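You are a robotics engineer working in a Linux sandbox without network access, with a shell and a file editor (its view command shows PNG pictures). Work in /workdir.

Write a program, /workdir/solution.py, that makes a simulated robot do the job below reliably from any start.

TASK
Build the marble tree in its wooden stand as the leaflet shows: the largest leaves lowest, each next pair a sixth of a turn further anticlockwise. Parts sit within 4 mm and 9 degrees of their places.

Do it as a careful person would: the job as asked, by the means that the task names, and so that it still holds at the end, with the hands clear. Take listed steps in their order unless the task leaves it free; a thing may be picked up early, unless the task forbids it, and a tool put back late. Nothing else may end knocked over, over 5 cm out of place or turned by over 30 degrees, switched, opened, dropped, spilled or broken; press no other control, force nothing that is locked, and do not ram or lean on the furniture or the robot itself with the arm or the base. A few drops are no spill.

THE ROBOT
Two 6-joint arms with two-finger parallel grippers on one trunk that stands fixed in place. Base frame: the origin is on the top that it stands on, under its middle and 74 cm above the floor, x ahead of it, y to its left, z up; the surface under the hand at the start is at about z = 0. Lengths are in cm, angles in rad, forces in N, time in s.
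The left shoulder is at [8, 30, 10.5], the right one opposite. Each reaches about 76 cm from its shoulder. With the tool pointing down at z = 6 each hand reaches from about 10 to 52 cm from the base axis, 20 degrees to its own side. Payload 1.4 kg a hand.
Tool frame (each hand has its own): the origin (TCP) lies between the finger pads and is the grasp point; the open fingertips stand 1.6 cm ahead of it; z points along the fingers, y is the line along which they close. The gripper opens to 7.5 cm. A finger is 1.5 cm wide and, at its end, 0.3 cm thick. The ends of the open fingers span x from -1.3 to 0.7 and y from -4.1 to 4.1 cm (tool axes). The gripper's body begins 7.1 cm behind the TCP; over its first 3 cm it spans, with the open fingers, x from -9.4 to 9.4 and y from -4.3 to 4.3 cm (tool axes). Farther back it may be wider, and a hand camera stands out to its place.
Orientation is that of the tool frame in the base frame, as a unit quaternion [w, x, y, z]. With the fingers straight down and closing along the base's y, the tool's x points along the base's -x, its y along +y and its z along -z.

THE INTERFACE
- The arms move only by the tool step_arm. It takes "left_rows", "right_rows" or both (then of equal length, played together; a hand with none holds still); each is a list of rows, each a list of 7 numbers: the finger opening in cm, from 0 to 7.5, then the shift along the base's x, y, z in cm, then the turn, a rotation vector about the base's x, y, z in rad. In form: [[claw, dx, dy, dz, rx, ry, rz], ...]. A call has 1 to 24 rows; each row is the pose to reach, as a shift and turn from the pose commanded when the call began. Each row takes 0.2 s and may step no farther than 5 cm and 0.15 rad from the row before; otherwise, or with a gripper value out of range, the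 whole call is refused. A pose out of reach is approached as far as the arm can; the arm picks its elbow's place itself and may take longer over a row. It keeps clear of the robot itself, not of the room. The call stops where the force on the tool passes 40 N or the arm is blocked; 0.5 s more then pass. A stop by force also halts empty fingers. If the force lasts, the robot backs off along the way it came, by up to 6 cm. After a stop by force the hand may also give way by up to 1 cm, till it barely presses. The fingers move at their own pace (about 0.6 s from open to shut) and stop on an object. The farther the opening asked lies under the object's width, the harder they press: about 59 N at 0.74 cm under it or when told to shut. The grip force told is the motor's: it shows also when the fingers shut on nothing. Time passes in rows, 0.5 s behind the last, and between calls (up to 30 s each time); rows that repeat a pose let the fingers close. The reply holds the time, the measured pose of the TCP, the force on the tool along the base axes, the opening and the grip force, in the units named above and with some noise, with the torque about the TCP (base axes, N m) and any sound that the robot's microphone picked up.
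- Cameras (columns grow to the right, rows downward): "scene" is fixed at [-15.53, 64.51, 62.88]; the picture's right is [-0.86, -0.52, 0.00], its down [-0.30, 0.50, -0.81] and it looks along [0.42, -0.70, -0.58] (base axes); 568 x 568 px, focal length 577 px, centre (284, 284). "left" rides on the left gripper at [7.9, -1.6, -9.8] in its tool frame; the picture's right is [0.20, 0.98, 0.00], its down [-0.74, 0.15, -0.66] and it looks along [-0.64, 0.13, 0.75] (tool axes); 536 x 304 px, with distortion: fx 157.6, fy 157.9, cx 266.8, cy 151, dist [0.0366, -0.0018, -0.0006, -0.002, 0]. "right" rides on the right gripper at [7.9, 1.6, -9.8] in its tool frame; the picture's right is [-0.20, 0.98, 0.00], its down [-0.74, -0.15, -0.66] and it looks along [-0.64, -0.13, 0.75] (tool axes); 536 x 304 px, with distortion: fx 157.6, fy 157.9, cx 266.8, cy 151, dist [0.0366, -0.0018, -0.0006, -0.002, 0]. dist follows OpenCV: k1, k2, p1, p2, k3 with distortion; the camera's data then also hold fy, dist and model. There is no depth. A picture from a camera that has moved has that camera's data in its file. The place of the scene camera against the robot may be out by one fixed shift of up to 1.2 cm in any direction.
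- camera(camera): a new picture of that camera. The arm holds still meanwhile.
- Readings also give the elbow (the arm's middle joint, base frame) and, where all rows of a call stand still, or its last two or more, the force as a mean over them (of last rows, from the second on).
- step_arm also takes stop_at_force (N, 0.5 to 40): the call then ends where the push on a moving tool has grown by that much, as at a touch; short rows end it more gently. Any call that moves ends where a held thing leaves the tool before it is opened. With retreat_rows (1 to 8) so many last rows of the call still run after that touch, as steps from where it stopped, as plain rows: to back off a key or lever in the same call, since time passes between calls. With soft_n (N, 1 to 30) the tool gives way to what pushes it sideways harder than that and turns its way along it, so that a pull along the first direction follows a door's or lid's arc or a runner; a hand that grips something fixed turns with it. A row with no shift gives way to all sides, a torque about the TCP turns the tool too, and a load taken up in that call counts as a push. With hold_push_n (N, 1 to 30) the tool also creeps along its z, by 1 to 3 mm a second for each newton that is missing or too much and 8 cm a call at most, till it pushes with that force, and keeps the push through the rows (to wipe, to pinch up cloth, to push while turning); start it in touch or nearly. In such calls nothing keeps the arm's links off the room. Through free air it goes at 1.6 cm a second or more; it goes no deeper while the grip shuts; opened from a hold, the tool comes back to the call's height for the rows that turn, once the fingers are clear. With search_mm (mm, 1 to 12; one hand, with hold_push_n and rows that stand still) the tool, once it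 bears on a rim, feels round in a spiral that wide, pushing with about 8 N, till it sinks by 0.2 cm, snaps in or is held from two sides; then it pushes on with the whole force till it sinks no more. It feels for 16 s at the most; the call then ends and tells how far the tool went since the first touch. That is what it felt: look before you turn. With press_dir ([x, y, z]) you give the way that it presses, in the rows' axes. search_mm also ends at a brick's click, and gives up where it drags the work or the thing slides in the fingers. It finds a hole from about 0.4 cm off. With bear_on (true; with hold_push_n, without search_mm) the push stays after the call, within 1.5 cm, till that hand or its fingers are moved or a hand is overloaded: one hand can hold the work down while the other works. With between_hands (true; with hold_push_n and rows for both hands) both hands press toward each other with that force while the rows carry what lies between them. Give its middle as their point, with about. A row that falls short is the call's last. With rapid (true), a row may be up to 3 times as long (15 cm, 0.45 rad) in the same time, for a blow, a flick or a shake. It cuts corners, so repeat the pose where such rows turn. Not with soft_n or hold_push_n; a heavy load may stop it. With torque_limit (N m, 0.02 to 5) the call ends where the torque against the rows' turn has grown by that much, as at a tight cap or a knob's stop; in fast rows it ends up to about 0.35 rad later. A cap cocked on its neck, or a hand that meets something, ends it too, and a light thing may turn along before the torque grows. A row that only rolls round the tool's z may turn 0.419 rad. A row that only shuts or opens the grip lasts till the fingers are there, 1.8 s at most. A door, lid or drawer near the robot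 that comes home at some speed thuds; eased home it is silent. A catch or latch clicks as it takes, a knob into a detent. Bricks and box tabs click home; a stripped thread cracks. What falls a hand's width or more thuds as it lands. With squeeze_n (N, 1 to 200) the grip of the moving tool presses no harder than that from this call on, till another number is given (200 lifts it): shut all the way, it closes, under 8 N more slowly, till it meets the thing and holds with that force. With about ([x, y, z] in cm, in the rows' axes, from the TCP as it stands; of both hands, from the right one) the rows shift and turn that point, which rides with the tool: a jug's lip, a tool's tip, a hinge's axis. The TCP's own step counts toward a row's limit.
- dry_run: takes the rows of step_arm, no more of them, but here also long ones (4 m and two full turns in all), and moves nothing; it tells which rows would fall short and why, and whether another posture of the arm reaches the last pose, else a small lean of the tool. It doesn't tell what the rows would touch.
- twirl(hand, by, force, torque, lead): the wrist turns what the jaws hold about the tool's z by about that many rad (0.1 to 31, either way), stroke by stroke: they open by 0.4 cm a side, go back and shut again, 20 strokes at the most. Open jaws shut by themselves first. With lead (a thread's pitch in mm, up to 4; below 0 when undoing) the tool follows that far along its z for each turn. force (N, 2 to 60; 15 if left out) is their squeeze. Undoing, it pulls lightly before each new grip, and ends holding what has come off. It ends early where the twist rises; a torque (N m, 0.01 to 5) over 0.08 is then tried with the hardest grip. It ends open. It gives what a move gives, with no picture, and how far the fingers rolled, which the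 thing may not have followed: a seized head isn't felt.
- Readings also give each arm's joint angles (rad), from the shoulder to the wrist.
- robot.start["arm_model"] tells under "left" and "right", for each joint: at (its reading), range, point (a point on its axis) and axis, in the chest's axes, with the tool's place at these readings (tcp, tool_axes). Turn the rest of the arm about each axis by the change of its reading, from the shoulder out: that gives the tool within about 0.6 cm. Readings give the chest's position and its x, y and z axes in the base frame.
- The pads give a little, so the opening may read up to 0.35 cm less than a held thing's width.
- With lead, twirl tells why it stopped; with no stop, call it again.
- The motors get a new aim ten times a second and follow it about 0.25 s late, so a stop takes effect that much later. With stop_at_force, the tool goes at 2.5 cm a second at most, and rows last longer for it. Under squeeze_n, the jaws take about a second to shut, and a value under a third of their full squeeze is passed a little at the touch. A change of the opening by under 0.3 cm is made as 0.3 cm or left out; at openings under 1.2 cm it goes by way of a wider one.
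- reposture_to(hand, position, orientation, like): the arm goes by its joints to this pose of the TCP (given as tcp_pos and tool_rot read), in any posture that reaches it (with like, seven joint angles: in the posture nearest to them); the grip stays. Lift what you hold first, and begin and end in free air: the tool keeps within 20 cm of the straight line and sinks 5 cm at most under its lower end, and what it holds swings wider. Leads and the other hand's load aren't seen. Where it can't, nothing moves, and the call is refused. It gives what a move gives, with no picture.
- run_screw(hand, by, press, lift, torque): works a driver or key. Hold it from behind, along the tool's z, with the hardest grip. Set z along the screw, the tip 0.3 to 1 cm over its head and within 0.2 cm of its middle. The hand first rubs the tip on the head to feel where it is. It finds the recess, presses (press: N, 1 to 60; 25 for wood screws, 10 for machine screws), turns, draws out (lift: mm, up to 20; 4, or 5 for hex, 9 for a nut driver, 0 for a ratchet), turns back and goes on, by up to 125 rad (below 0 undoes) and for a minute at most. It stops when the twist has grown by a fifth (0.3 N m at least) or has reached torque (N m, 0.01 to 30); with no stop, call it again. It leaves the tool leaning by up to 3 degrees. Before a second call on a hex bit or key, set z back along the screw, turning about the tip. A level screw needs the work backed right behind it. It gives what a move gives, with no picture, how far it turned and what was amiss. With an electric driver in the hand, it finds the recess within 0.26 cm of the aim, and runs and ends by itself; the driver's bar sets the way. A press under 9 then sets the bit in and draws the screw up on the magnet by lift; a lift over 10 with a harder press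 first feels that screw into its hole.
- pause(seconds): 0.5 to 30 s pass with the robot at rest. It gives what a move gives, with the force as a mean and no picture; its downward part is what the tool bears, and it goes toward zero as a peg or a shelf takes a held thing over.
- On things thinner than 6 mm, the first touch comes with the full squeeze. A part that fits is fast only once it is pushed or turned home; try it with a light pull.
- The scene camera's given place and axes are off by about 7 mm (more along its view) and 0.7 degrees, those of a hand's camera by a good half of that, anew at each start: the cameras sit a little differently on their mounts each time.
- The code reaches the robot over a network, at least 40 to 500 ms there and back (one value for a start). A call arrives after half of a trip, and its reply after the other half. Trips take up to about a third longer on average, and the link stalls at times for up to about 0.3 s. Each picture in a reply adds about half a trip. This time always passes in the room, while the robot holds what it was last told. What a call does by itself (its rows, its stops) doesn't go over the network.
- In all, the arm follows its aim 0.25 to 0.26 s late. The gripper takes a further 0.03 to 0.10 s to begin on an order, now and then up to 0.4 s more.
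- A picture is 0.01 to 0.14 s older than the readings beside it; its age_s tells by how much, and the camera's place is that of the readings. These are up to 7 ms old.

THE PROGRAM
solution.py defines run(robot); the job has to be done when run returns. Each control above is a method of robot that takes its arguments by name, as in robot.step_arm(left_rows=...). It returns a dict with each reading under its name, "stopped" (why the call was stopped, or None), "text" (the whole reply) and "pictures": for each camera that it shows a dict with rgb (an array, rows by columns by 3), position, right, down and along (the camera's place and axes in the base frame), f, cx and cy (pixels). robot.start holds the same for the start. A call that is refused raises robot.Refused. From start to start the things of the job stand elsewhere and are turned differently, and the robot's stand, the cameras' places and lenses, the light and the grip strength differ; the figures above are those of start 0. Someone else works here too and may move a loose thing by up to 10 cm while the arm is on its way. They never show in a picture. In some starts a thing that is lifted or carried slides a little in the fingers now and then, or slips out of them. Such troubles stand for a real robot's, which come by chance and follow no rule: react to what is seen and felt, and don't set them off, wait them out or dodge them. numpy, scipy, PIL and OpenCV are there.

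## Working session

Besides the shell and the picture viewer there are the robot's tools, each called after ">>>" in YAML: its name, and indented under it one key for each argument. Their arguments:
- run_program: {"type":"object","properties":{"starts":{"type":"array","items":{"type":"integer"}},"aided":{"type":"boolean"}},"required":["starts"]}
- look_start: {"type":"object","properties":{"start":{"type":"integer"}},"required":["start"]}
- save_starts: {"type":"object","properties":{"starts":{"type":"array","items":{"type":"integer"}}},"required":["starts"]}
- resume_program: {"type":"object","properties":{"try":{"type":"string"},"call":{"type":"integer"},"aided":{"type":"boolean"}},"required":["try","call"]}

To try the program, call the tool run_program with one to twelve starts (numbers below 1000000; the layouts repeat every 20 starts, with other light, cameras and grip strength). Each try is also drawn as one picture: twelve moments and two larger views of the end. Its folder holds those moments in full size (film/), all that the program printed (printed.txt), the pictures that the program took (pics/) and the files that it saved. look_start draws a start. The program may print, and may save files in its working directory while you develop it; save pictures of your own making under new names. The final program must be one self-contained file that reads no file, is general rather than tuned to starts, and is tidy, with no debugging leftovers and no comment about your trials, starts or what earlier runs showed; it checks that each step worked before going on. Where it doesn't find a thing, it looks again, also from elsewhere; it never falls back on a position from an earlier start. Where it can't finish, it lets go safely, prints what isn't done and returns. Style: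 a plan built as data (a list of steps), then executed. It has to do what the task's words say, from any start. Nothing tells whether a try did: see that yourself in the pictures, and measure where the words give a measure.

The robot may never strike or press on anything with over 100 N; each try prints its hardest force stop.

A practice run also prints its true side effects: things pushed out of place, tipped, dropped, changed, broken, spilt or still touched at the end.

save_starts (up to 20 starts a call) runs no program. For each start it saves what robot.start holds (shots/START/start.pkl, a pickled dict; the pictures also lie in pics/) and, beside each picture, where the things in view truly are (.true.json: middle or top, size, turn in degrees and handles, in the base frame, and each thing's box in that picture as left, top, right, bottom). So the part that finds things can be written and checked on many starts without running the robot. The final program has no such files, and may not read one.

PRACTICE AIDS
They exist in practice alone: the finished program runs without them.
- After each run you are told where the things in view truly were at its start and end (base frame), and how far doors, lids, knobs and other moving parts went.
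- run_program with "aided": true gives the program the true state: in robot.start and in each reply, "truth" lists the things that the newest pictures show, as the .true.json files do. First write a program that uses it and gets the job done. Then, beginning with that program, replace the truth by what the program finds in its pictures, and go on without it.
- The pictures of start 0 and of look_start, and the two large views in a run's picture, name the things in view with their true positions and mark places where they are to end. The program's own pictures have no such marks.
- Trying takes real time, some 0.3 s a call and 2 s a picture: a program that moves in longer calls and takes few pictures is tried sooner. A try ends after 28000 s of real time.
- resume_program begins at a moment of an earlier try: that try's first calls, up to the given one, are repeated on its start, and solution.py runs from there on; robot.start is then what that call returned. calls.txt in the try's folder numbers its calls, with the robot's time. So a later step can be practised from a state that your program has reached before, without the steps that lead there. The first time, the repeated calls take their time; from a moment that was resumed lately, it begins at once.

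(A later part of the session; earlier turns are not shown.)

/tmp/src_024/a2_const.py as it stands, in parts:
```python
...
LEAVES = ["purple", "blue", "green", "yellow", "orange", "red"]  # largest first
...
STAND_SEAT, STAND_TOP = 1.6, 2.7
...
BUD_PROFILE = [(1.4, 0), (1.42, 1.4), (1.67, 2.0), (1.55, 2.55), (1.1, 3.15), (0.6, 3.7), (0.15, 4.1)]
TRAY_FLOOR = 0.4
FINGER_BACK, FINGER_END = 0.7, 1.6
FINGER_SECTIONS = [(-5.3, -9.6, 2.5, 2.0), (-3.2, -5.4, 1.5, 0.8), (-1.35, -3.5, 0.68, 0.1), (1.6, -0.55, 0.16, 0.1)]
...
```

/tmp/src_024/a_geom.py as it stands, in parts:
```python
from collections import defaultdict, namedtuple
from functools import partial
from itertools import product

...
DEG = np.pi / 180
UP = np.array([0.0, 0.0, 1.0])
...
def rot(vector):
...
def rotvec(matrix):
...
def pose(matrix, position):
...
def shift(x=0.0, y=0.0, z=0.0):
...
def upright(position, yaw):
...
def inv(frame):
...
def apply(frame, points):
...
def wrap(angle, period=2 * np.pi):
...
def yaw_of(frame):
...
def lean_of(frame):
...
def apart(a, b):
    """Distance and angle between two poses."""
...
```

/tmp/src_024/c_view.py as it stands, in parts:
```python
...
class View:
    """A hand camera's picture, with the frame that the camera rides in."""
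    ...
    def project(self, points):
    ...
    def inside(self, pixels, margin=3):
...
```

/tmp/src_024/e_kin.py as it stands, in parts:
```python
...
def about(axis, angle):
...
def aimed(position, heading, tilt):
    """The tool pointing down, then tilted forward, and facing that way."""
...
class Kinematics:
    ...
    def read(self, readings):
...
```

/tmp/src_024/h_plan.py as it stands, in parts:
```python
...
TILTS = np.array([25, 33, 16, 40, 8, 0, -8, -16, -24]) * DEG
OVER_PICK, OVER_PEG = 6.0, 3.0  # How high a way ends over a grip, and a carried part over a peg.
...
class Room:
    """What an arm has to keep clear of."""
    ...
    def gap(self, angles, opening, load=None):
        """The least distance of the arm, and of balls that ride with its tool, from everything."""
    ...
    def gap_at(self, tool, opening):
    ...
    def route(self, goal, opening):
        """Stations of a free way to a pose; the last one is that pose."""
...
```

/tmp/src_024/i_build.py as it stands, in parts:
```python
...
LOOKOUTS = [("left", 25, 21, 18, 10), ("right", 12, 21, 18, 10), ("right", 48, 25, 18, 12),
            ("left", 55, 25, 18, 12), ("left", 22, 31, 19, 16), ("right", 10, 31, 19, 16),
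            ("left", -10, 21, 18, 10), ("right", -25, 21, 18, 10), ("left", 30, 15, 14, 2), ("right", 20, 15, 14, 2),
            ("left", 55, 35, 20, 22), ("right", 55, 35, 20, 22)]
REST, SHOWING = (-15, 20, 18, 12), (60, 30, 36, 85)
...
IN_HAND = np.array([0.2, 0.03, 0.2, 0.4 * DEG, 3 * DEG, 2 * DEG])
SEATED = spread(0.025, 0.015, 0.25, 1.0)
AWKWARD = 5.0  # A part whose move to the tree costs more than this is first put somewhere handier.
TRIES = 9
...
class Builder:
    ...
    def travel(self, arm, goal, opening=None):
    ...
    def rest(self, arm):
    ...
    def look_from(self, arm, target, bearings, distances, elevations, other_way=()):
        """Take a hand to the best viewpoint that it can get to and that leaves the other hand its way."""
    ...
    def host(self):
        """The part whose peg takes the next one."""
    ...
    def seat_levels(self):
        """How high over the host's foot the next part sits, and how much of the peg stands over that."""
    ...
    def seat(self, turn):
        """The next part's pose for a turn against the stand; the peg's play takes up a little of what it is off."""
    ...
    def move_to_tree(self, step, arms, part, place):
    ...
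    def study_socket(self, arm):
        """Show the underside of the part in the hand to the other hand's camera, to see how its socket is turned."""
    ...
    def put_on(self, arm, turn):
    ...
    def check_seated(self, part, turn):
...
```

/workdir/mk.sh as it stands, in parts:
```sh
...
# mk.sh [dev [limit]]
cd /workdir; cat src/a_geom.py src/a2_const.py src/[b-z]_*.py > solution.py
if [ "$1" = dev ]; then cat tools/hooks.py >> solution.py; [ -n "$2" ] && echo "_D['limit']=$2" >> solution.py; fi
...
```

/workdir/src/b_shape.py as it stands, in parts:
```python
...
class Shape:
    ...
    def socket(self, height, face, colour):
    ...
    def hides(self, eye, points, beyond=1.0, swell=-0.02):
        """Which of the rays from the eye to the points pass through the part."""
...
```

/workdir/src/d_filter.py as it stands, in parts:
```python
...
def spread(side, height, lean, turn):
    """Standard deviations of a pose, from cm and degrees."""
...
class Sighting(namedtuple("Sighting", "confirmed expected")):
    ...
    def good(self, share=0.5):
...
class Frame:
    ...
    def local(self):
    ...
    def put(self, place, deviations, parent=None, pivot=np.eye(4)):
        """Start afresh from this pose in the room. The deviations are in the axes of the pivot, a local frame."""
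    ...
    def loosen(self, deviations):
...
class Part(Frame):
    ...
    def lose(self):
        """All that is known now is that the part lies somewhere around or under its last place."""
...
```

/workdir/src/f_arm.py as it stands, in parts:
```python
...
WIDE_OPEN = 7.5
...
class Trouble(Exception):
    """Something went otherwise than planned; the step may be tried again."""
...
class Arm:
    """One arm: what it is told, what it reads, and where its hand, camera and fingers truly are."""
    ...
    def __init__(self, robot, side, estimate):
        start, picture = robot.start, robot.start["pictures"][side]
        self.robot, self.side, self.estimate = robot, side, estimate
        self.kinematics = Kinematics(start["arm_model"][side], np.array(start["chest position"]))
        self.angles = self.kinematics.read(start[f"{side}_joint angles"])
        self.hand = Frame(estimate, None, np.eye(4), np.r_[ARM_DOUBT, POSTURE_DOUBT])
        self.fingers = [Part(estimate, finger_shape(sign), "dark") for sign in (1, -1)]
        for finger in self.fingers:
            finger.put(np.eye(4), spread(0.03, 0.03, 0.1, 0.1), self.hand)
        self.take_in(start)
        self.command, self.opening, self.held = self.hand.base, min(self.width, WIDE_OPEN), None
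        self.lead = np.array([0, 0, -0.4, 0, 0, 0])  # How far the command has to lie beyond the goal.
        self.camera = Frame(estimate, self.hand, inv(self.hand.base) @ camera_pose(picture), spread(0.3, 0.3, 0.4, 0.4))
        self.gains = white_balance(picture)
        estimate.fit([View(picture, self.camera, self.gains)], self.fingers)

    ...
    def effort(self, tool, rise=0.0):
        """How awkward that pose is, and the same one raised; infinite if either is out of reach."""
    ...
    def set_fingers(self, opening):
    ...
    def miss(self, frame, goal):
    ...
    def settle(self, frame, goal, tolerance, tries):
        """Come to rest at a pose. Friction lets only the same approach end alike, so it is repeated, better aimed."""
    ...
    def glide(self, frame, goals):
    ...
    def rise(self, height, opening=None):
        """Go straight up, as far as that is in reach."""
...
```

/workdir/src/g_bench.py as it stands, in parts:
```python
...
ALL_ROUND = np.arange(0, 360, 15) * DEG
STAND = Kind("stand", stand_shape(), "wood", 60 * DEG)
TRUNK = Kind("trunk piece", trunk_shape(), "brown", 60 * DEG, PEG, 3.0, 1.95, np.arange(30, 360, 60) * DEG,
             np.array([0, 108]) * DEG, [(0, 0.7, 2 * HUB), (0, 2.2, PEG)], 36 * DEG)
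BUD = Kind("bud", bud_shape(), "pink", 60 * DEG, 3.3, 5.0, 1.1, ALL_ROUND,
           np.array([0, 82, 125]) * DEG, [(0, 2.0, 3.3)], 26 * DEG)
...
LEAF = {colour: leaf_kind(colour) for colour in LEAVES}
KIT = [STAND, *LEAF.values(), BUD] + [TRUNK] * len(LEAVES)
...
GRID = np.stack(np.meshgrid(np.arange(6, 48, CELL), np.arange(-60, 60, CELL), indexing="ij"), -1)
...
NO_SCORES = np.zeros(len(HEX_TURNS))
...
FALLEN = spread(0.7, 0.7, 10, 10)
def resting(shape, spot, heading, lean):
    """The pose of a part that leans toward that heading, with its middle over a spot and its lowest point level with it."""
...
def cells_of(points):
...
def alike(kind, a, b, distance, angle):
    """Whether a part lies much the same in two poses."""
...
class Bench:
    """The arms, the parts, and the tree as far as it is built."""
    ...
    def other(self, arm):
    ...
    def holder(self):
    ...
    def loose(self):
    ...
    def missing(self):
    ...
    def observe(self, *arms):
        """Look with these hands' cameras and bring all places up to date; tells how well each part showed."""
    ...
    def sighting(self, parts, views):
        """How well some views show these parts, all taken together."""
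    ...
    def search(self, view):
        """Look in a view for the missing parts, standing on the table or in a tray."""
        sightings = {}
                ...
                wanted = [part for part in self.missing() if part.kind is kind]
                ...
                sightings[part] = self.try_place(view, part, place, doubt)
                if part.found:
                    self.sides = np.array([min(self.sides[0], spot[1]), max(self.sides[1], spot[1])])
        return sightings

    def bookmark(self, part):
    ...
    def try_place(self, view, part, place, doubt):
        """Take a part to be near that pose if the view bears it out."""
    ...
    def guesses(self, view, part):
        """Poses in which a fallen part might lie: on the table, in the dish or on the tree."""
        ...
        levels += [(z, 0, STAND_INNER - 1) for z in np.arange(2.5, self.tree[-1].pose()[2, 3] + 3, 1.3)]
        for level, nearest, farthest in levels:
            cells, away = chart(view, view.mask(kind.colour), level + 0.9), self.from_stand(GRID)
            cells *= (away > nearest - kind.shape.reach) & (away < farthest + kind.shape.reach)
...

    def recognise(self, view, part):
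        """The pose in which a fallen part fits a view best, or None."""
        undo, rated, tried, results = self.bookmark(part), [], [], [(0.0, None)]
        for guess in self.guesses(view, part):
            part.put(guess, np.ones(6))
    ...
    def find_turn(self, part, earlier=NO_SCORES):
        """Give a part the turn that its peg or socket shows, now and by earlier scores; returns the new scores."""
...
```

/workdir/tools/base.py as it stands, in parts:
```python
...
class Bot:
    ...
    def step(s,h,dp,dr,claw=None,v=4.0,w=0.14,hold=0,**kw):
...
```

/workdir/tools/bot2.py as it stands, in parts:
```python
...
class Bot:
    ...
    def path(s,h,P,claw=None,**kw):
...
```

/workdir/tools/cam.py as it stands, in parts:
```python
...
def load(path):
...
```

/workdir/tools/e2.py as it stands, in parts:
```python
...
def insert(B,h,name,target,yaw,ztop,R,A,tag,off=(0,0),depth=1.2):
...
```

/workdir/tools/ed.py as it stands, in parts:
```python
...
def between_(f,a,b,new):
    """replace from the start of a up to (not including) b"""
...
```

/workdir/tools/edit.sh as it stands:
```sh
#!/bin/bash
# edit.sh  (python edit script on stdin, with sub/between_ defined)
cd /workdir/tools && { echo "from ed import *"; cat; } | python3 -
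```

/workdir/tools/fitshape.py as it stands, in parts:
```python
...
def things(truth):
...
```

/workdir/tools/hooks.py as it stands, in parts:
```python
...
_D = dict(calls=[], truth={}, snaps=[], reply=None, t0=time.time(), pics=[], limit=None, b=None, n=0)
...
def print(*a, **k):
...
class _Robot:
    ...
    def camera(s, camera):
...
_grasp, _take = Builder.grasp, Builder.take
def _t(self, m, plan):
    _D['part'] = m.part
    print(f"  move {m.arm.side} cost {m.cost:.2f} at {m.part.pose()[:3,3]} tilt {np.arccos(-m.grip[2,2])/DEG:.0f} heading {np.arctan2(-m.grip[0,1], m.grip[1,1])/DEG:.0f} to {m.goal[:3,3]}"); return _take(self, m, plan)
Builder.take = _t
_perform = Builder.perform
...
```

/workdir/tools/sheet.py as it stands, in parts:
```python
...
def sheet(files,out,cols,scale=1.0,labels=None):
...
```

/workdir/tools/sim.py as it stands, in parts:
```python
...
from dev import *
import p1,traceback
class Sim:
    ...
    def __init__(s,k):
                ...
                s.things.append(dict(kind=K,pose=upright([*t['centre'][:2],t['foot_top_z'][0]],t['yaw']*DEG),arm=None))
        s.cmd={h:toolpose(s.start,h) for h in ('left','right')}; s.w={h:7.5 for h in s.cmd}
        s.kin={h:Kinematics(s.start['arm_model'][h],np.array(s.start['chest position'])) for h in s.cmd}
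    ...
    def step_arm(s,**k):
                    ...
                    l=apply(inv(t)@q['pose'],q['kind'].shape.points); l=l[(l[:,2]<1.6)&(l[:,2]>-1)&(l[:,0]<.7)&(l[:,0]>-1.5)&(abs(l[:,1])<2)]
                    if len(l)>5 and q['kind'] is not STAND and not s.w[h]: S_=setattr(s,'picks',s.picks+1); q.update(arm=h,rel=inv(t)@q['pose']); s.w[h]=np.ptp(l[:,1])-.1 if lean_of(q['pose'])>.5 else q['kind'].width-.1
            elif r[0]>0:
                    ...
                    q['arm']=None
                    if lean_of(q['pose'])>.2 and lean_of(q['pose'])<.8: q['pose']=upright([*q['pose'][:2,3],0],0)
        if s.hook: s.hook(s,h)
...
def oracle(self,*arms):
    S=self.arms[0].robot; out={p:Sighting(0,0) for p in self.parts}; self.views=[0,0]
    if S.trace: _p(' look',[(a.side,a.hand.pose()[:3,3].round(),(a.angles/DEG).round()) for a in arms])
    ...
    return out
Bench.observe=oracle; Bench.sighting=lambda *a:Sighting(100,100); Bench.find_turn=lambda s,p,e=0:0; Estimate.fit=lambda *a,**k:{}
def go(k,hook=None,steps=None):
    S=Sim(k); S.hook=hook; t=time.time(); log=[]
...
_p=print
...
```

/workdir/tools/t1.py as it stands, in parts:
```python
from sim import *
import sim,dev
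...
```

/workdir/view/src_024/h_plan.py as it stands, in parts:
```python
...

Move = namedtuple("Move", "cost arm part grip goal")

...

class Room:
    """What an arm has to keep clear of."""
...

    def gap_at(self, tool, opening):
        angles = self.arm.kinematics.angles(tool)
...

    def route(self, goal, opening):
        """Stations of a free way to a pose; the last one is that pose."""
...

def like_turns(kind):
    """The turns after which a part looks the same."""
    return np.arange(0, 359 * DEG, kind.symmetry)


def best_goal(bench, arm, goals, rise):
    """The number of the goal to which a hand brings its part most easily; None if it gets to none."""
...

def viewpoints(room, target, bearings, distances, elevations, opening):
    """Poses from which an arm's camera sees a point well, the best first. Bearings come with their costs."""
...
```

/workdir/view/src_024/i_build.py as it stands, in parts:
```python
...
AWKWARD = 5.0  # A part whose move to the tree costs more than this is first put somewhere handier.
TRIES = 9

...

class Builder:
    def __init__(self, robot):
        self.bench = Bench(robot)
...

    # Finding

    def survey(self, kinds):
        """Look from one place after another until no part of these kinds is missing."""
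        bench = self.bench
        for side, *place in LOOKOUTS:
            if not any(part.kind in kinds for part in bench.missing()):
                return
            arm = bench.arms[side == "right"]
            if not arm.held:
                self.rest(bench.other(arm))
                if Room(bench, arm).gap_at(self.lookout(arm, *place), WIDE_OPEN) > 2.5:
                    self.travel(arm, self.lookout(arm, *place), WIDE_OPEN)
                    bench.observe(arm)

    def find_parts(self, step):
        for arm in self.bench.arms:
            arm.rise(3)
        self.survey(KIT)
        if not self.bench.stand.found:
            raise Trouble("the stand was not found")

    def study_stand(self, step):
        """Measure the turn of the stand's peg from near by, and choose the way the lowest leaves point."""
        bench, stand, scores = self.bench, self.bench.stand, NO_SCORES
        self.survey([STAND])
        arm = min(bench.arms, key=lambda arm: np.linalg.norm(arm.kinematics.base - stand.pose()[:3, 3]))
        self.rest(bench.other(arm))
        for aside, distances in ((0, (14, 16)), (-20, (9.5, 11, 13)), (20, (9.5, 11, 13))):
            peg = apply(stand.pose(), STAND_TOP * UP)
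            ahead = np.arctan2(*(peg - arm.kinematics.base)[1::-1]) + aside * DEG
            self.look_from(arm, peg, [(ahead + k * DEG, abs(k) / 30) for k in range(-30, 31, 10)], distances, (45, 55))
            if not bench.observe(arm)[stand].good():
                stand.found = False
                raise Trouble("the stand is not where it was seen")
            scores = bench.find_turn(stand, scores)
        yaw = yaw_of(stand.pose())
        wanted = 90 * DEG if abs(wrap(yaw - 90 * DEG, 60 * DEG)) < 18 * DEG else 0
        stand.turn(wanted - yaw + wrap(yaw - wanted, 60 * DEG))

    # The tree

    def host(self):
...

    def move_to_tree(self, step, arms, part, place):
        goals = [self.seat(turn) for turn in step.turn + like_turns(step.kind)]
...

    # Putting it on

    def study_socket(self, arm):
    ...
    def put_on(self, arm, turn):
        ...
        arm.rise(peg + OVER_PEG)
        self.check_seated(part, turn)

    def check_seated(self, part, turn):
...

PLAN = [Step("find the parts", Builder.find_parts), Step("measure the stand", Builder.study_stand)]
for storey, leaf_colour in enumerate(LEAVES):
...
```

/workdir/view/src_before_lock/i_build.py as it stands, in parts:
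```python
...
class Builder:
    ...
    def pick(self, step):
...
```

```bash
cd /workdir && tools/edit.sh <<'E'
between_('h_plan.py','Move = namedtuple','class Room:','''# A grip: the tool's pose in the part's axes. Only a true one takes a part onto the tree.
Grip = namedtuple("Grip", "cost tool width opening true")
Pick = namedtuple("Pick", "cost room grip")
Move = namedtuple("Move", "cost arm grip goals number goal")


def like_turns(kind):
    """The turns after which a part looks the same."""
    return np.arange(0, 359 * DEG, kind.symmetry)


def rough_turns(kind):
    """The turns after which a part looks the same but for its peg and socket."""
    return like_turns(kind) if kind.colour in LEAVES else ALL_ROUND


def grips_of(kind):
    grips = []
    for (rank, tilt), heading in product(enumerate(TILTS), kind.headings):
        level = kind.level + (FINGER_BACK - FINGER_SECTIONS[-1][1]) * max(0, -np.sin(tilt))
        tool = about(2, heading) @ aimed((-0.45, 0, level), 0, tilt) @ shift(-FINGER_BACK, 0, -FINGER_END)
        cost = 0.3 * rank + 0.4 * (kind.colour in LEAVES) * np.cos(heading) ** 2
        grips.append(Grip(cost, tool, kind.width, kind.opening, True))
    for (rank, (x, z, width)), pitch, depth in product(enumerate(kind.holds), np.arange(0, 360, 5) * DEG, (0.5, 0.1)):
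        tool = shift(x, 0, z) @ about(1, pitch) @ shift(z=depth - FINGER_END)
        cost = 3 + 0.5 * rank - 2 * depth
        grips += [Grip(cost, about(2, turn) @ tool, width, width + 1.3, False) for turn in rough_turns(kind)]
    return grips


GRIPS = {kind.name: grips_of(kind) for kind in (TRUNK, BUD, *LEAF.values())}


def lowest(shape, places):
    return (places[..., 2, :3] @ shape.points[::3].T).min(-1) + places[..., 2, 3]


def headroom(tools, openings, levels):
    """How far the gripper, in each of these poses, stays over a level and, but for its tips, over the trays' rims."""
    x, y, z, radii, sides = Arm.BALLS.T
    heights = tools[:, 2] @ [x, y, z, np.ones_like(z)] + np.outer(tools[:, 2, 1] * openings, sides) - radii
    return (heights - np.maximum(np.reshape(levels, (-1, 1)), np.where(z < -1.5, TRAY_RIM, 0))).min(1)


''')
between_('h_plan.py','    def gap_at(self','    def route(','''    def gap_at(self, tool, opening, load=None):
        angles = self.arm.kinematics.angles(tool)
        return -1.0 if angles is None else self.gap(angles, opening, load)

    def tightness(self, tool, opening, rise, load=None):
        """The cost of coming down to a pose where there is little room; infinite where there is none."""
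        gaps = []
        for z in (0, 2.5, 1.2, rise - 1.5, rise):
            gaps.append(self.gap_at(shift(z=z) @ tool, opening, load if z > 2 else None))
            if gaps[-1] < 0.12:
                return np.inf
        return 3 * max(0, 0.8 - min(gaps)) + 3 * max(0, 1.5 - gaps[1]) + 3 * abs(tool[2, 1])

''')
between_('h_plan.py','''def like_turns(kind):
    """The turns after which a part looks the same."""
    return np.arange(0, 359 * DEG, kind.symmetry)


def best_goal''','def viewpoints','''class Goals:
    """Poses, with their costs, at which a part may be let go: from that high above, or that much too high."""

    def __init__(self, kind, options, rise=OVER_PICK, drop=0.0, on_tree=False):
        self.costs = np.array([cost for cost, _ in options])
        self.places = np.reshape([place for _, place in options], (-1, 4, 4))
        self.levels, self.rise, self.drop, self.on_tree = lowest(kind.shape, self.places), rise, drop, on_tree

    def best(self, picks):
        """The handiest move from one of these picks to one of the goals; None if there is none."""
        best, limit = None, np.inf
        for start, room, grip in picks:
            if start >= limit or self.on_tree and not grip.true:
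                continue
            lifts = np.maximum(0.1 - headroom(self.places @ grip.tool, grip.opening, self.levels), 0)
            costs, moves = start + self.costs + lifts / (self.drop + 0.01), []
            for number in np.flatnonzero((lifts <= self.drop) & (costs < limit)):
                goal = shift(z=lifts[number]) @ self.places[number]
                moves.append(Move(costs[number] + room.arm.effort(goal @ grip.tool, self.rise),
                                  room.arm, grip, self, number, goal))
            for move in sorted(moves, key=lambda move: move.cost):
                if move.cost < limit:
                    cost = move.cost + room.tightness(move.goal @ grip.tool, grip.opening, self.rise)
                    if cost < limit:
                        best, limit = move._replace(cost=cost), cost
        return best


def picks_for(bench, arms, part, place, rough):
    """The ways to take a part from a place, the handiest first; with rough grips or by true ones only."""
    grips = [grip for grip in GRIPS[part.kind.name] if rough or grip.true]
    tools = place @ [grip.tool for grip in grips]
    clear = headroom(tools, np.array([grip.opening for grip in grips]), lowest(part.shape, place)) > 0.1
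    picks = []
    for arm in arms:
        room = Room(bench, arm, alone=True, target=part)
        for number in np.flatnonzero(clear & (tools[:, 2, 2] < -0.55) & (np.abs(tools[:, 2, 1]) < 0.6)):
            grip, tool = grips[number], tools[number]
            cost = grip.cost + 0.5 * arm.effort(tool, OVER_PICK)
            if cost < np.inf:
                cost += room.tightness(tool, grip.opening, OVER_PICK, apply(inv(grip.tool), part.shape.points[::5]))
                picks.append(Pick(cost, room, grip))
    return sorted((pick for pick in picks if pick.cost < np.inf), key=lambda pick: pick.cost)


def pick_in_hand(bench, arm):
    return [Pick(0.0, Room(bench, arm, alone=True), arm.grip._replace(tool=inv(arm.held.local())))]


def free_places(bench, kind, lean):
    """Poses, with their costs, for a part that leans that far on the bare table; the best first."""
    clearances, places = bench.clearances(), []
    reach = np.min([np.abs(np.linalg.norm(GRID - arm.kinematics.base[:2], axis=2) - 27) for arm in bench.arms], 0)
    merits = np.where(clearances > 2.5, np.minimum(clearances, kind.shape.reach + 3) - 0.25 * reach, -np.inf)
    for _ in range(6):
        cell = np.unravel_index(merits.argmax(), merits.shape)
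        for heading in ALL_ROUND[::2] if merits[cell] > -np.inf else []:
            place = resting(kind.shape, np.r_[GRID[cell], 0], heading, lean)
            clearance = clearances[tuple(cells_of(apply(place, kind.shape.points)).T)].min()
            if clearance > 1:
                places.append((0.4 * max(0, 3.5 - clearance) + 0.05 * reach[cell], place))
        merits[np.linalg.norm(GRID - GRID[cell], axis=2) < 7] = -np.inf
    return sorted(places, key=lambda option: option[0])


''')
sub('a2_const.py','TRAY_FLOOR = 0.4','TRAY_FLOOR, TRAY_RIM = 0.4, 1.0')
sub('f_arm.py','''        self.command, self.opening, self.held = self.hand.base, min(self.width, WIDE_OPEN), None
''','''        self.command, self.opening = self.hand.base, min(self.width, WIDE_OPEN)
        self.held = self.grip = None
''')

between_('i_build.py','    # Finding\n','    # The tree\n','''    # Finding

    def arms_near(self, point):
        return sorted(self.bench.arms, key=lambda arm: np.linalg.norm(arm.kinematics.base - point))

    def peer(self, arm, target, aside, distances, elevations):
        """Look at a point from near by, from about so many degrees beside the arm's own foot."""
        self.rest(self.bench.other(arm))
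        ahead = np.arctan2(*(target - arm.kinematics.base)[1::-1]) + aside * DEG
        self.look_from(arm, target, [(ahead + k * DEG, abs(k) / 30) for k in range(-30, 31, 10)], distances, elevations)
        self.bench.observe(arm)

    def look_out(self, side, *place):
        arm = self.bench.arms[side == "right"]
        tool = self.lookout(arm, *place)
        self.rest(self.bench.other(arm))
        if arm.held or Room(self.bench, arm).gap_at(tool, WIDE_OPEN) < 2.5:
            raise Trouble("a lookout is blocked")
        self.travel(arm, tool, WIDE_OPEN)
        self.bench.observe(arm)

    def survey(self, kinds):
        """Look from one place after another until no part of these kinds is missing."""
        for lookout in LOOKOUTS:
            if any(part.kind in kinds for part in self.bench.missing()):
                with suppress(Trouble):
                    self.look_out(*lookout)

    def look_for(self, part):
        """Look round the place where a part got lost, then all over, till two views in a row agree on how it lies."""
        bench, lookouts = self.bench, list(LOOKOUTS)
        for number, aside in enumerate([0, 40, -40] * 7):
            seen, target = part.found, apply(part.pose(), part.shape.middle)
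            with suppress(Trouble):
                if seen or number < 5 or not lookouts:
                    target[2] = target[2] if seen else 2
                    self.peer(self.arms_near(target)[number // 3 % 2], target, aside, (17, 21, 25), (55, 65, 45))
                else:
                    self.look_out(*lookouts.pop(0))
                place = bench.recognise(bench.views[0], part)
                if place is not None:
                    if seen and part.found and alike(part.kind, place, part.pose(), 0.8, 15 * DEG):
                        return
                    bench.try_place(bench.views[0], part, place, FALLEN)

    def find_parts(self, step):
        for arm in self.bench.arms:
            arm.rise(3)
        self.survey(KIT)
        if not self.bench.stand.found:
            raise Trouble("the stand was not found")

    def study_stand(self, step):
        """Make sure where the tree stands. On the bare stand, measure the peg's turn and choose how the leaves point."""
        bench, stand, scores = self.bench, self.bench.stand, NO_SCORES
        self.survey([STAND])
        stand.found, bare = True, len(bench.tree) == 1
        for aside, distances in ((0, (14, 16, 20, 25)), (-20, (9.5, 11, 13)), (20, (9.5, 11, 13))):
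            peg = apply(stand.pose(), STAND_TOP * UP)
            self.peer(self.arms_near(peg)[0], peg, aside, distances, (45, 55))
            if not bench.sighting(bench.tree, bench.views).good():
                stand.found = False
                raise Trouble("the stand is not where it was seen")
            if not bare:
                return
            scores = bench.find_turn(stand, scores)
        yaw = yaw_of(stand.pose())
        wanted = 90 * DEG if abs(wrap(yaw - 90 * DEG, 60 * DEG)) < 18 * DEG else 0
        stand.turn(wanted - yaw + wrap(yaw - wanted, 60 * DEG))

''')
between_('i_build.py','    def move_to_tree(','    # Putting it on\n','''    def sits(self, part, turn):
        """Whether a part is down on the peg, and leaves with the right turn."""
        off = inv(self.seat(turn)) @ part.pose()
        twist = wrap(yaw_of(part.pose()) - yaw_of(self.bench.stand.pose()) - turn, part.kind.symmetry)
        return (part.found and np.abs(off[:3, 3]).max() < 0.25 and lean_of(off) < 6 * DEG
                and (part.colour not in LEAVES or abs(twist) < 7.5 * DEG))

    def join(self, part, turn):
        """Count a part that sits on the peg as one of the tree."""
        yaw = yaw_of(inv(self.seat(turn)) @ part.pose())
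        off = wrap(yaw, part.kind.symmetry)
        part.put(self.seat(turn) @ about(2, yaw - off + np.clip(off, -5 * DEG, 5 * DEG)), SEATED, self.host())
        self.bench.tree.append(part)

    # Choosing a move

    def tree_goals(self, step):
        options = [(0.0, self.seat(turn)) for turn in step.turn + like_turns(step.kind)]
        return Goals(step.kind, options, self.seat_levels()[1] + OVER_PEG, on_tree=True)

    def righting_goals(self, kind):
        """Poses from which a part drops back onto its foot."""
        options = [(cost + 2 * share ** 4, place @ about(2, turn)) for share in (0.4, 0.7, 0.85, 1)
                   for cost, place in free_places(self.bench, kind, share * kind.tipping) for turn in rough_turns(kind)]
        return Goals(kind, options, drop=5.0 if kind.colour in LEAVES else 0.6)

    def stops(self, part, lean):
        """Places to set a part down at: where others have been taken from, and on the bare table."""
        others = [other for other in self.bench.parts if other.in_the_way and other is not part]
        points = cKDTree(np.vstack([apply(other.pose(), other.shape.points) for other in others])[:, :2])
        for home, kind in self.homes if lean == 0 else []:
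            if kind.shape.reach > part.shape.reach - 1 and (kind.colour in LEAVES or part.colour not in LEAVES):
                if points.query(apply(home, part.shape.points)[:, :2])[0].min() > 0.8:
                    yield 0.0, home
        yield from free_places(self.bench, part.kind, lean)

    def next_move(self, step, part):
        """Onto the tree for a part that stands, else back onto its foot; first to a handier place where that helps."""
        bench, kind, lies = self.bench, part.kind, not stands(part)
        goals = self.righting_goals(kind) if lies else self.tree_goals(step)
        move = goals.best(picks_for(bench, bench.arms, part, part.pose(), lies))
        if move and (lies or move.cost < AWKWARD):
            return move
        picks, limit = picks_for(bench, bench.arms, part, part.pose(), True), move.cost - 1 if move else np.inf
        for cost, stop in self.stops(part, kind.leans[1] if lies else 0) if picks else []:
            relay = Goals(kind, [(cost, stop @ about(2, turn)) for turn in rough_turns(kind)], drop=0.5 * lies).best(picks)
            if relay and relay.cost < limit:
                onward = goals.best(picks_for(bench, bench.arms, part, stop, lies))
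                if onward and onward.cost < min(limit, np.inf if lies else AWKWARD + 1):
                    return relay
        if not move:
            raise Trouble(f"no hand can take the {kind.name}")
        return move

    def choose(self, step):
        """The part for a step: one that has strayed, else one near a shoulder, which is hard to lift high later."""
        bench, goals = self.bench, self.tree_goals(step)
        parts = [part for part in bench.loose() if part.kind is step.kind]
        for part in parts:
            if not part.found and (part.strayed or part.in_the_way):
                self.look_for(part)
        if not any(part.found for part in parts):
            self.survey([step.kind])
        if not any(part.found for part in parts):
            raise Trouble(f"the {step.kind.name} was not found")

        def rank(part):
            move = goals.best(picks_for(bench, bench.arms, part, part.pose(), False))
            return not part.strayed, move.cost + 0.15 * np.linalg.norm(
                move.arm.kinematics.base - part.pose()[:3, 3]) if move else np.inf

        return min((part for part in parts if part.found), key=rank)

    # Taking a part and setting it down

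    def check_loose(self, arm, part, scores=NO_SCORES):
        """Look at a part that is about to be taken."""
        if not self.bench.observe(arm)[part].good() and not part.found:
            raise Trouble(f"the {part.kind.name} is not where it was seen")
        return self.bench.find_turn(part, scores) if part.kind is TRUNK and stands(part) else scores

    def take(self, part, move):
        """Pick a part up; the move is planned again, for the same arm, when the part has been seen from near by."""
        arm, kind = move.arm, part.kind
        self.rest(self.bench.other(arm))
        self.travel(arm, shift(z=OVER_PICK) @ part.pose() @ move.grip.tool, move.grip.opening)
        scores = self.check_loose(arm, part)
        move = move.goals.best(picks_for(self.bench, [arm], part, part.pose(), not move.goals.on_tree))
        if not move:
            raise Trouble(f"the {kind.name} is out of that hand's reach")
        over = shift(z=OVER_PICK) @ part.pose() @ move.grip.tool
        if np.max(np.divide(apart(arm.hand.pose(), over), (1.5, 0.2))) > 1 or arm.opening != move.grip.opening:
            self.travel(arm, over, move.grip.opening)
        arm.settle(arm.hand, before_grip(part, move.grip, 1.3), 0.3, 1)
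        before = part.pose()
        self.check_loose(arm, part, scores)
        if not alike(kind, before, part.pose(), 1, 20 * DEG):
            raise Trouble(f"the {kind.name} has been moved")
        turned = yaw_of(inv(before) @ part.pose())
        part.turn(wrap(turned, kind.symmetry) - turned)
        home = upright(part.pose()[:3, 3], yaw_of(part.pose()))
        self.grasp(arm, part, move.grip)
        if not part.strayed and move.grip.true:
            self.homes.append((home, kind))
        arm.rise(OVER_PICK - 1)
        return move

    def grasp(self, arm, part, grip):
        kind, tool = part.kind, part.pose() @ grip.tool
        arm.settle(arm.hand, before_grip(part, grip, 1.3), 0.13, 4)
        arm.glide(arm.hand, [before_grip(part, grip, z) for z in (0.9, 0.5, 0.25, 0)])
        high = arm.miss(arm.hand, tool)[2]
        if 0.12 < high < 0.6:
            arm.glide(arm.hand, [shift(z=-high) @ tool])
        arm.set_fingers(0)
        width = arm.width
        if not -0.35 < width - grip.width < (-0.02 if grip.true else 0.3):
            arm.set_fingers(grip.opening)
            arm.rise(OVER_PICK)
            part.loosen(spread(0.5, 0.03, 1, 10))
            part.found = not part.strayed
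            raise Trouble(f"the fingers shut to {width:.2f} cm on the {kind.name}")
        # The fingers centre the part, stand it square between them, and line up a peg's flats.
        pivot = pose(rot(UP * np.arctan2(-grip.tool[0, 1], grip.tool[1, 1])), apply(grip.tool, UP))
        meant = arm.hand.pose() @ inv(grip.tool) @ pivot
        off = inv(meant) @ part.pose() @ pivot
        turn = rotvec(off[:3, :3]) * [0, 1, kind is not TRUNK]
        part.put(meant @ pose(rot(turn), off[:3, 3] * [1, 0, 1]) @ inv(pivot),
                 IN_HAND * [1, 1, 1, 1, 1, 0.5 if kind is TRUNK else 1], arm.hand, pivot)
        arm.held, arm.grip = part, grip

    def set_down(self, arm, goal):
        """Put the part in the hand down at that pose, and let go of it."""
        part = arm.held
        self.travel(arm, shift(z=OVER_PICK - 1) @ goal @ inv(part.local()))
        arm.settle(part, shift(z=1.0) @ goal, 0.2, 2)
        arm.glide(part, [shift(z=z) @ goal for z in (0.6, 0.3, 0.1, -0.05)])
        arm.held = None
        part.lose()
        if lean_of(goal) < DEG:
            part.put(upright([*part.pose()[:2, 3], goal[2, 3]], yaw_of(part.pose())), spread(0.4, 0.06, 0.7, 5))
            part.found = part.in_the_way = True
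        arm.set_fingers(arm.grip.opening + 0.3)
        arm.rise(OVER_PICK)

    def put_back(self):
        """Set what a hand holds down on a free place."""
        arm = self.bench.holder()
        if arm:
            kind = arm.held.kind
            options = [(cost + lean, stop @ about(2, turn)) for lean in kind.leans[:2]
                       for cost, stop in self.stops(arm.held, lean) for turn in rough_turns(kind)]
            move = Goals(kind, options, drop=0.5).best(pick_in_hand(self.bench, arm))
            if not move:
                raise Trouble(f"there is no place for the {kind.name}")
            self.rest(self.bench.other(arm))
            self.set_down(arm, move.goal)

    def fetch(self, step):
        """Take the part for a step in a true grip; there is nothing to take if it has dropped into its place."""
        for _ in range(5):
            part = self.choose(step)
            if self.sits(part, step.turn):
                return self.join(part, step.turn)
            move = self.take(part, self.next_move(step, part))
            if move.goals.on_tree:
                return
            self.set_down(move.arm, move.goal)
        raise Trouble(f"the {step.kind.name} does not come to stand within reach")

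''')
between_('i_build.py','        self.check_seated(part, turn)\n','PLAN = [','''        if not (bench.observe(*bench.arms)[part].good() and self.sits(part, turn)):
            part.put(part.pose(), spread(0.2, 0.2, 2, 3))
            part.strayed = True
            self.look_for(part)
        if not self.sits(part, turn):
            raise Trouble(f"the {part.kind.name} does not sit right")
        self.join(part, turn)

    # The steps

    def add(self, step):
        bench = self.bench
        if not bench.stand.found:
            self.start_afresh(step)
        if not (bench.holder() and bench.holder().grip.true):
            self.put_back()
            self.fetch(step)
        arm = bench.holder()
        if arm:
            if step.kind is BUD:
                self.study_socket(arm)
            move = self.tree_goals(step).best(pick_in_hand(bench, arm))
            if not move:
                self.put_back()
                raise Trouble("this grip does not reach the tree")
            self.put_on(arm, step.turn + like_turns(step.kind)[move.number])

    def clear_hands(self, step):
        self.put_back()
        for arm in self.bench.arms:
            self.rest(arm)

    def start_afresh(self, step):
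        self.put_back()
        self.study_stand(step)

    def perform(self, step):
        """Try a step till it has worked; every fourth try to add a part begins afresh."""
        self.spoilt = []
        for attempt in range(1, TRIES + 1):
            try:
                if step.kind and attempt % 4 == 0:
                    self.start_afresh(step)
                step.action(self, step)
                return True
            except Trouble as trouble:
                print(f"Trouble: {trouble}.")
        return False


''')
sub('i_build.py','TRIES = 9','TRIES = 14')
sub('i_build.py','''class Builder:
''','''def stands(part):
    return lean_of(part.pose()) < 45 * DEG


def before_grip(part, grip, distance):
    """The tool's pose that far before a grip: along the part's axis for a true grip, else straight above it."""
    return shift(*distance * (part.pose()[:3, 2] if grip.true else UP)) @ part.pose() @ grip.tool


class Builder:
''')
sub('a_geom.py','from functools import partial\n','from contextlib import suppress\n')
sub('g_bench.py','''        for level, nearest, farthest in levels:
''','''        if part.found:
            yield part.pose()
        for level, nearest, farthest in levels:
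''')
sub('g_bench.py','for guess in self.guesses(view, part):','for guess in list(self.guesses(view, part)):')
sub('/workdir/tools/hooks.py','''def _t(self, m, plan):
    _D['part'] = m.part
    print(f"  move {m.arm.side} cost {m.cost:.2f} at {m.part.pose()[:3,3]} tilt {np.arccos(-m.grip[2,2])/DEG:.0f} heading {np.arctan2(-m.grip[0,1], m.grip[1,1])/DEG:.0f} to {m.goal[:3,3]}"); return _take(self, m, plan)
''','''def _tl(t): return f"(tilt {np.arcsin(t[2,0])/-DEG:.0f} side {np.arcsin(t[2,1])/DEG:.0f} head {np.arctan2(-t[0,1], t[1,1])/DEG:.0f})"
def _t(self, p, m):
    _D['part'] = p
    print(f"  move {m.arm.side} cost {m.cost:.2f} {'true' if m.grip.true else 'rough'} w{m.grip.width:.1f} at {p.pose()[:3,3]} lean {lean_of(p.pose())/DEG:.0f} {_tl(p.pose() @ m.grip.tool)} to {m.goal[:3,3]} lean {lean_of(m.goal)/DEG:.0f} {_tl(m.goal @ m.grip.tool)} cpu {time.process_time():.0f}"); return _take(self, p, m)
''')
E
sed -i 's/self.views=\[0,0\]/self.views=[0,0]; self.bare=S.bare/' tools/sim.py
python3 - <<'E'
import re
s=open('/workdir/tools/sim.py').read()
s=s.replace("        s.cmd={h:","""        s.bare=np.ones(GRID.shape[:2]); s.bare[GRID[...,0]>41]=-1
        for a in s.start['arm_model'].values(): s.bare[np.linalg.norm(GRID-[8,np.sign(a['point'][0][1])*30],axis=2)<9]=-1
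        s.bare[np.linalg.norm(GRID-[3,0],axis=2)<9]=-1; s.bare[GRID[...,1]<-45]=-1
        for names,pad in ((LEAVES,1.5),(['brown','pink'],2.5)):
            P=np.vstack([apply(q['pose'],q['kind'].shape.points) for q in s.things if q['kind'].colour in names and q['pose'][2,3]>.2])
            m=np.zeros(s.bare.shape,np.uint8); c,z,an=cv2.minAreaRect(np.fliplr(cells_of(P)).copy()); cv2.fillConvexPoly(m,cv2.boxPoints((c,(z[0]+8*pad,z[1]+8*pad),an)).astype(np.int32),1); s.bare[m>0]=-1
        s.cmd={h:""",1)
s=s.replace("Bench.observe=oracle;","""def recog(self,view,part):
    S=self.arms[0].robot; c=[q for q in S.things if q['kind'] is part.kind and not any(o.found and o is not part and o.kind is part.kind and apart(o.pose(),q['pose'])[0]<1.5 for o in self.parts)]
    return c[0]['pose'].copy() if c else None
def tp(self,view,part,place,doubt): part.put(place,spread(.1,.1,1,1)); part.found=part.in_the_way=True
Bench.recognise=recog; Bench.try_place=tp
Bench.observe=oracle;""")
s=s.replace("""if lean_of(q['pose'])>.2 and lean_of(q['pose'])<.8: q['pose']=upright([*q['pose'][:2,3],0],0)""","""if .1<lean_of(q['pose'])<q['kind'].tipping+.1: q['pose']=upright([*q['pose'][:2,3],0],yaw_of(q['pose']))""")
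open('/workdir/tools/sim.py','w').write(s)
E
export OMP_NUM_THREADS=1 OPENBLAS_NUM_THREADS=1; (timeout 550 python3 tools/sim.py 0 5 14 & timeout 550 python3 tools/sim.py 10 16 3; wait)
```

```text
0 picks 13 calls 210 rows 1637 cpu 33 [210]Done: the marble tree is built.
10 picks 14 calls 240 rows 2008 cpu 46 [240]Done: the marble tree is built.
16 picks 3 calls 383 rows 3007 cpu 17 [382]Trouble: the blue leaf pair was not found. [383]Not done: put on the blue leaves, put on trunk piece 3, put on th
3 picks 13 calls 208 rows 1658 cpu 33 [208]Done: the marble tree is built.
5 picks 24 calls 276 rows 1835 cpu 72 [136]Trying another viewpoint: there is no free way. [275]Trouble: the fingers shut to 1.10 cm on the trunk piece. [276]Not done: put on trunk piece 6, put on the red leaves, put on the
14 picks 3 calls 69 rows 510 cpu 19 [68]Trouble: no hand can take the blue leaf pair. [69]Not done: put on the blue leaves, put on trunk piece 3, put on the
```

```bash
cd /workdir && python3 - <<'E'
s=open('/workdir/tools/sim.py').read()
s=s.replace("s.w[h]=np.ptp(l[:,1])-.1 if lean_of(q['pose'])>.5 else q['kind'].width-.1","s.w[h]=s.B.want-.1")
s=s.replace("        s.bare=np.ones","        if k==16 and len(s.things)<14: s.things.append(dict(kind=LEAF['blue'],pose=upright([16.9,42.6,0],82*DEG),arm=None))\n        s.bare=np.ones")
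s=s.replace("def go(k,","""_take,_grasp=Builder.take,Builder.grasp
def _tl(t): return f"(tilt {np.arcsin(t[2,0])/-DEG:.0f} side {np.arcsin(t[2,1])/DEG:.0f} head {np.arctan2(-t[0,1], t[1,1])/DEG:.0f})"
def _t(self,p,m):
    if os.environ.get('V') and (os.environ['V']=='2' or not m.goals.on_tree or m.cost>4): _p(f"  {p.kind.name[:6]} {m.arm.side} cost {m.cost:.2f} {'true' if m.grip.true else 'rough'} w{m.grip.width:.1f} at {p.pose()[:3,3]} lean {lean_of(p.pose())/DEG:.0f} {_tl(p.pose() @ m.grip.tool)} to {m.goal[:3,3]} lean {lean_of(m.goal)/DEG:.0f} {_tl(m.goal @ m.grip.tool)} cpu {time.process_time():.0f}",flush=True)
    return _take(self,p,m)
def _g(self,arm,part,grip): arm.robot.B=self; self.want=grip.width; return _grasp(self,arm,part,grip)
Builder.take,Builder.grasp=_t,_g
def go(k,""").replace("import p1,traceback","import p1,traceback,os")
open('/workdir/tools/sim.py','w').write(s)
E
cat > tools/t4.py <<'E'
# why no move for the blue leaf
from sim import *
k=int(sys.argv[1]); S=Sim(k); Bd=Builder(S); B=Bd.bench; B.bare=S.bare
for q,p in zip(sorted(S.things,key=lambda q:[x.name for x in KIT].index(q['kind'].name)),B.parts): p.put(q['pose'],spread(.1,.1,1,1)); p.found=p.in_the_way=True
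p=B.parts[2]; print(p.pose()[:3,3],yaw_of(p.pose())/DEG,B.stand.pose()[:3,3])
P=picks_for(B,B.arms,p,p.pose(),True)
for x in P[:12]: print(round(x.cost,2),x.room.arm.side,x.grip.true,_tl(p.pose()@x.grip.tool))
print(len(P)); F=free_places(B,p.kind,0); print([(round(c,1),*f[:2,3].round(),round(yaw_of(f)/DEG)) for c,f in F][::3])
E
sed -i 's/^from sim import \*/from sim import *\nfrom sim import _tl/' tools/t4.py
export OMP_NUM_THREADS=1 OPENBLAS_NUM_THREADS=1; (V=1 timeout 550 python3 tools/sim.py 5 & python3 tools/t4.py 14 | sed 's/np.float64//g';  V=1 timeout 550 python3 tools/sim.py 16; wait)
```

```text
[16.6 31.7  0. ] 86.0 [30.1 -8.3  0. ]
4.57 left True (tilt -16 side 0 head -49)
4.82 left True (tilt -24 side 0 head -49)
5.75 left True (tilt -24 side 0 head -34)
3
[((0.0), (23.0), (51.0), 0), ((0.0), (23.0), (51.0), 90), ((0.0), (23.0), (51.0), 180), ((0.0), (23.0), (51.0), -90), ((0.0), (17.0), (55.0), 0), ((0.0), (17.0), (55.0), 90), ((0.0), (17.0), (55.0), 180), ((0.0), (17.0), (55.0), -90), ((0.0), (29.0), (46.0), 0), ((0.0), (29.0), (46.0), 120), ((0.0), (29.0), (46.0), -150), ((0.0), (29.0), (46.0), -30), ((0.3), (23.0), (58.0), 0), ((0.3), (23.0), (58.0), 90), ((0.3), (23.0), (58.0), 180), ((0.3), (23.0), (58.0), -90), ((0.3), (30.0), (54.0), 0), ((0.3), (30.0), (54.0), 90), ((0.3), (30.0), (54.0), 180), ((0.3), (30.0), (54.0), -90), ((0.4), (16.0), (48.0), 60), ((0.5), (16.0), (48.0), 150), ((0.6), (16.0), (48.0), 120), ((0.8), (16.0), (48.0), 180)]
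16 picks 3 calls 384 rows 3008 cpu 17 [383]Trouble: the blue leaf pair was not found. [384]Not done: put on the blue leaves, put on trunk piece 3, put on th
  trunk  right cost 2.78 rough w2.8 at [ 16.6 -34.3   0.4] lean 0 (tilt -10 side 0 head -71) to [ 18.1 -40.3   0.4] lean 0 (tilt -10 side 0 head -15) cpu 44
5 picks 14 calls 237 rows 1818 cpu 55 [137]Trying another viewpoint: there is no free way. [237]Done: the marble tree is built.
```

```bash
cd /workdir && tools/edit.sh <<'E'
sub('h_plan.py','''    merits = np.where(clearances > 2.5, np.minimum''','''    within_sides = (bench.sides[0] < GRID[..., 1]) & (GRID[..., 1] < bench.sides[1])
    merits = np.where(within_sides & (clearances > 2.5), np.minimum''')
sub('h_plan.py','cost = 3 + 0.5 * rank - 2 * depth','cost = 4 + 0.5 * rank - 2 * depth')
E
cat > tools/t14.py <<'E'
# lookout coverage
from sim import *
S=Sim(0); Bd=Builder(S); B=Bd.bench
L=eval(sys.argv[1]) if len(sys.argv)>1 else []
cov=np.zeros(GRID.shape[:2],int)-1; P=np.dstack([GRID,np.ones(GRID.shape[:2])])[::8,::8]; cov=cov[::8,::8]; n=cov*0
for i,(side,*pl) in enumerate(LOOKOUTS+L):
    a=B.arms[side=='right']; t=Bd.lookout(a,*pl); a.hand.base=t
    v=View(S.start['pictures'][side],a.camera,np.ones(3)); eye=a.camera.pose()[:3,3]; Q=P.reshape(-1,3)
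    ok=v.inside(v.project(Q),25)&(np.linalg.norm(Q-eye,axis=1)<38)&(apply(inv(a.camera.pose()),Q)[:,2]>0)
    for f in a.fingers: b=inv(f.pose()); ok&=~f.shape.hides(apply(b,eye),apply(b,Q),swell=.5)
    ok=ok.reshape(cov.shape); cov[ok&(cov<0)]=i; n+=ok
    if i>=len(LOOKOUTS): print(pl,round(a.effort(t),2),round(Room(B,a).gap_at(t,7.5),1))
for r,m in list(zip(cov,n))[::-1]: print(''.join('.' if c<0 else '0123456789abcdefghij'[c] for c in r[::-1]),' ',''.join(str(min(c,9)) if c else '.' for c in m[::-1]))
E
export OMP_NUM_THREADS=1 OPENBLAS_NUM_THREADS=1; python3 tools/t14.py '[("left",-50,17,16,4),("right",-50,17,16,4),("left",80,19,16,6),("right",80,19,16,6)]'
```

```text
[-50, 17, 16, 4] 0.98 4.8
[-50, 17, 16, 4] 0.99 4.8
[80, 19, 16, 6] 0.69 -3.8
[80, 19, 16, 6] 0.69 -3.8
..........44444444444444444a..bb55555555555555555555........   ..........111111111112222221..1122222211111111111111........
.........44444444404444444444aa5555555111111115555555.......   .........22222111231222222223222222222322333332111211.......
.......64444000440000004444444555552221111111155155555......   .......12222332123334532223333333223333455543332312221......
......6444000000300000000344444222122211111111511115557.....   ......1333445433444555544433344444334355556654343443321.....
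.......4400000000000000003443422211122111111111111115557....   .......3345555555455555654334455455433555566555435543221....
....6.660000000000000000033322221111111111111111111115577...   ....1.124444555544555556754455555554444555565554555532211...
...666600000000000000000333022211111111111111111111111777...   ...111144444443435666677664655555444444455454334444432111...
.c666600000000000000000000000211111111111111111111111117dd..   .121113444444442355555676566656664444444454433344444332111..
cc6660000000000000000000000000111111111111111111111111177d7.   11221334444444422555565554465577644444444433334444443332212.
c6666000000000000000000000000011111111111111111111111111777d   122233344444443334544555444467766644444442223444444433442221
c66666666000000000000000000000011111111111111111111111117777   122233333444443332345554444447666655445432222444444434442222
666666666666600000000000000000011111111111111111111111117777   222233333333333222335544455566755555544332222244444444443222
666666666666888880000000000000022222299999999999777777777777   222223333333211112234544666655554444433211111122333333332222
666666666688888888888000000000002222999999999999977777777777   222222233322111111123455666577765554333211111112233333332222
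6666666ccc88888888888888220000002229999999999999997777777777   222222211122111111123333546777775453333211111112223333322221
6666ccccccc..888888888882222222023399999999999999ddd77777777   11221111111..11111113333355666675433333111111111211122222111
6.ccccccccc....8888888882222222233339999999......dddd7777777   1.111111111....1111133323456666644333331111......11112222111
cccccccccc.........88888222222333339faa..........dddddd77777   1111111111.........13322344566554432121..........11111122222
ccccccccc...........be8822222333333fff............dddddd7777   111111111...........112234445444332111............1111112222
ccccccccc............eee22228333333fff............dddddddd77   111111111............11124443444332111............1111111122
cccccccc..............eee2eee833333ff..............ddddddddd   11111111..............111211112222211..............111111111
```

```bash
cd /workdir && tools/edit.sh <<'E'
sub('i_build.py','''            ("left", 55, 35, 20, 22), ("right", 55, 35, 20, 22)]''','''            ("left", -50, 17, 16, 4), ("right", -50, 17, 16, 4), ("left", 55, 35, 20, 22), ("right", 55, 35, 20, 22)]''')
E
export OMP_NUM_THREADS=1 OPENBLAS_NUM_THREADS=1; (V=1 timeout 550 python3 tools/sim.py 5 10 & V=1 timeout 550 python3 tools/sim.py 14 16; wait)
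```

```text
  blue l left cost 7.89 true w2.8 at [16.6 31.7  0. ] lean 0 (tilt -24 side 0 head -34) to [15.75  5.    0.  ] lean 0 (tilt -24 side 0 head -0) cpu 10
14 picks 14 calls 235 rows 1833 cpu 34 [235]Done: the marble tree is built.
  trunk  right cost 3.35 true w1.2 at [ 16.6 -34.3   0.4] lean 0 (tilt -16 side 0 head 19) to [ 18.1 -40.3   0.4] lean 0 (tilt -16 side 0 head -15) cpu 42
5 picks 14 calls 237 rows 1808 cpu 52 [137]Trying another viewpoint: there is no free way. [237]Done: the marble tree is built.
16 picks 3 calls 74 rows 533 cpu 20 [73]Trouble: no hand can take the blue leaf pair. [74]Not done: put on the blue leaves, put on trunk piece 3, put on the
  blue l left cost 2.91 true w2.8 at [17.8 27.5  0.4] lean 0 (tilt 0 side 0 head -70) to [25.7 14.8  0.4] lean 0 (tilt 0 side 0 head -77) cpu 64
10 picks 14 calls 243 rows 2000 cpu 55 [181]Trying another viewpoint: there is no free way. [243]Done: the marble tree is built.
```

```bash
cd /workdir && export OMP_NUM_THREADS=1 OPENBLAS_NUM_THREADS=1; sed -i 's/^p=B.parts\[2\];/B.sides=np.array([min(-33,min(q.pose()[1,3] for q in B.parts)),max(33,max(q.pose()[1,3] for q in B.parts))]); p=B.parts[2];/' tools/t4.py; python3 tools/t4.py 16 | sed 's/np.float64//g'; python3 - <<'E'
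import json,glob,collections
for k in range(20):
    T={}
    for f in glob.glob(f'/workdir/shots/{k}/pics/*.true.json'):
        for t in json.load(open(f))['things']:
            if not any(w in t['name'] for w in ('trunk','leaf ','leafl','bud','stand')): T[t['name']]=t['centre']
    print(k,T,end='; ')
E
```

```text
[16.9 42.6  0. ] 82.0 [23.2  2.   0. ]
0
[((1.2), (13.0), (15.0), 60), ((1.2), (14.0), (-12.0), -90)]
0 {}; 1 {}; 2 {}; 3 {}; 4 {}; 5 {'shirt basket': [31.5, -65.5, 4.5]}; 6 {}; 7 {}; 8 {}; 9 {}; 10 {}; 11 {}; 12 {}; 13 {}; 14 {}; 15 {}; 16 {}; 17 {}; 18 {}; 19 {}; 
```

```bash
cd /workdir && python3 - <<'E'
import sys; sys.path.insert(0,'tools')
import cv2,numpy as np
from sheet import sheet
ims=[cv2.imread(f'shots/{k}/pics/000_scene.png') for k in (14,16,5,19)]
sheet(ims,'view/a.png',2)
E
```

```text
(no output)
```

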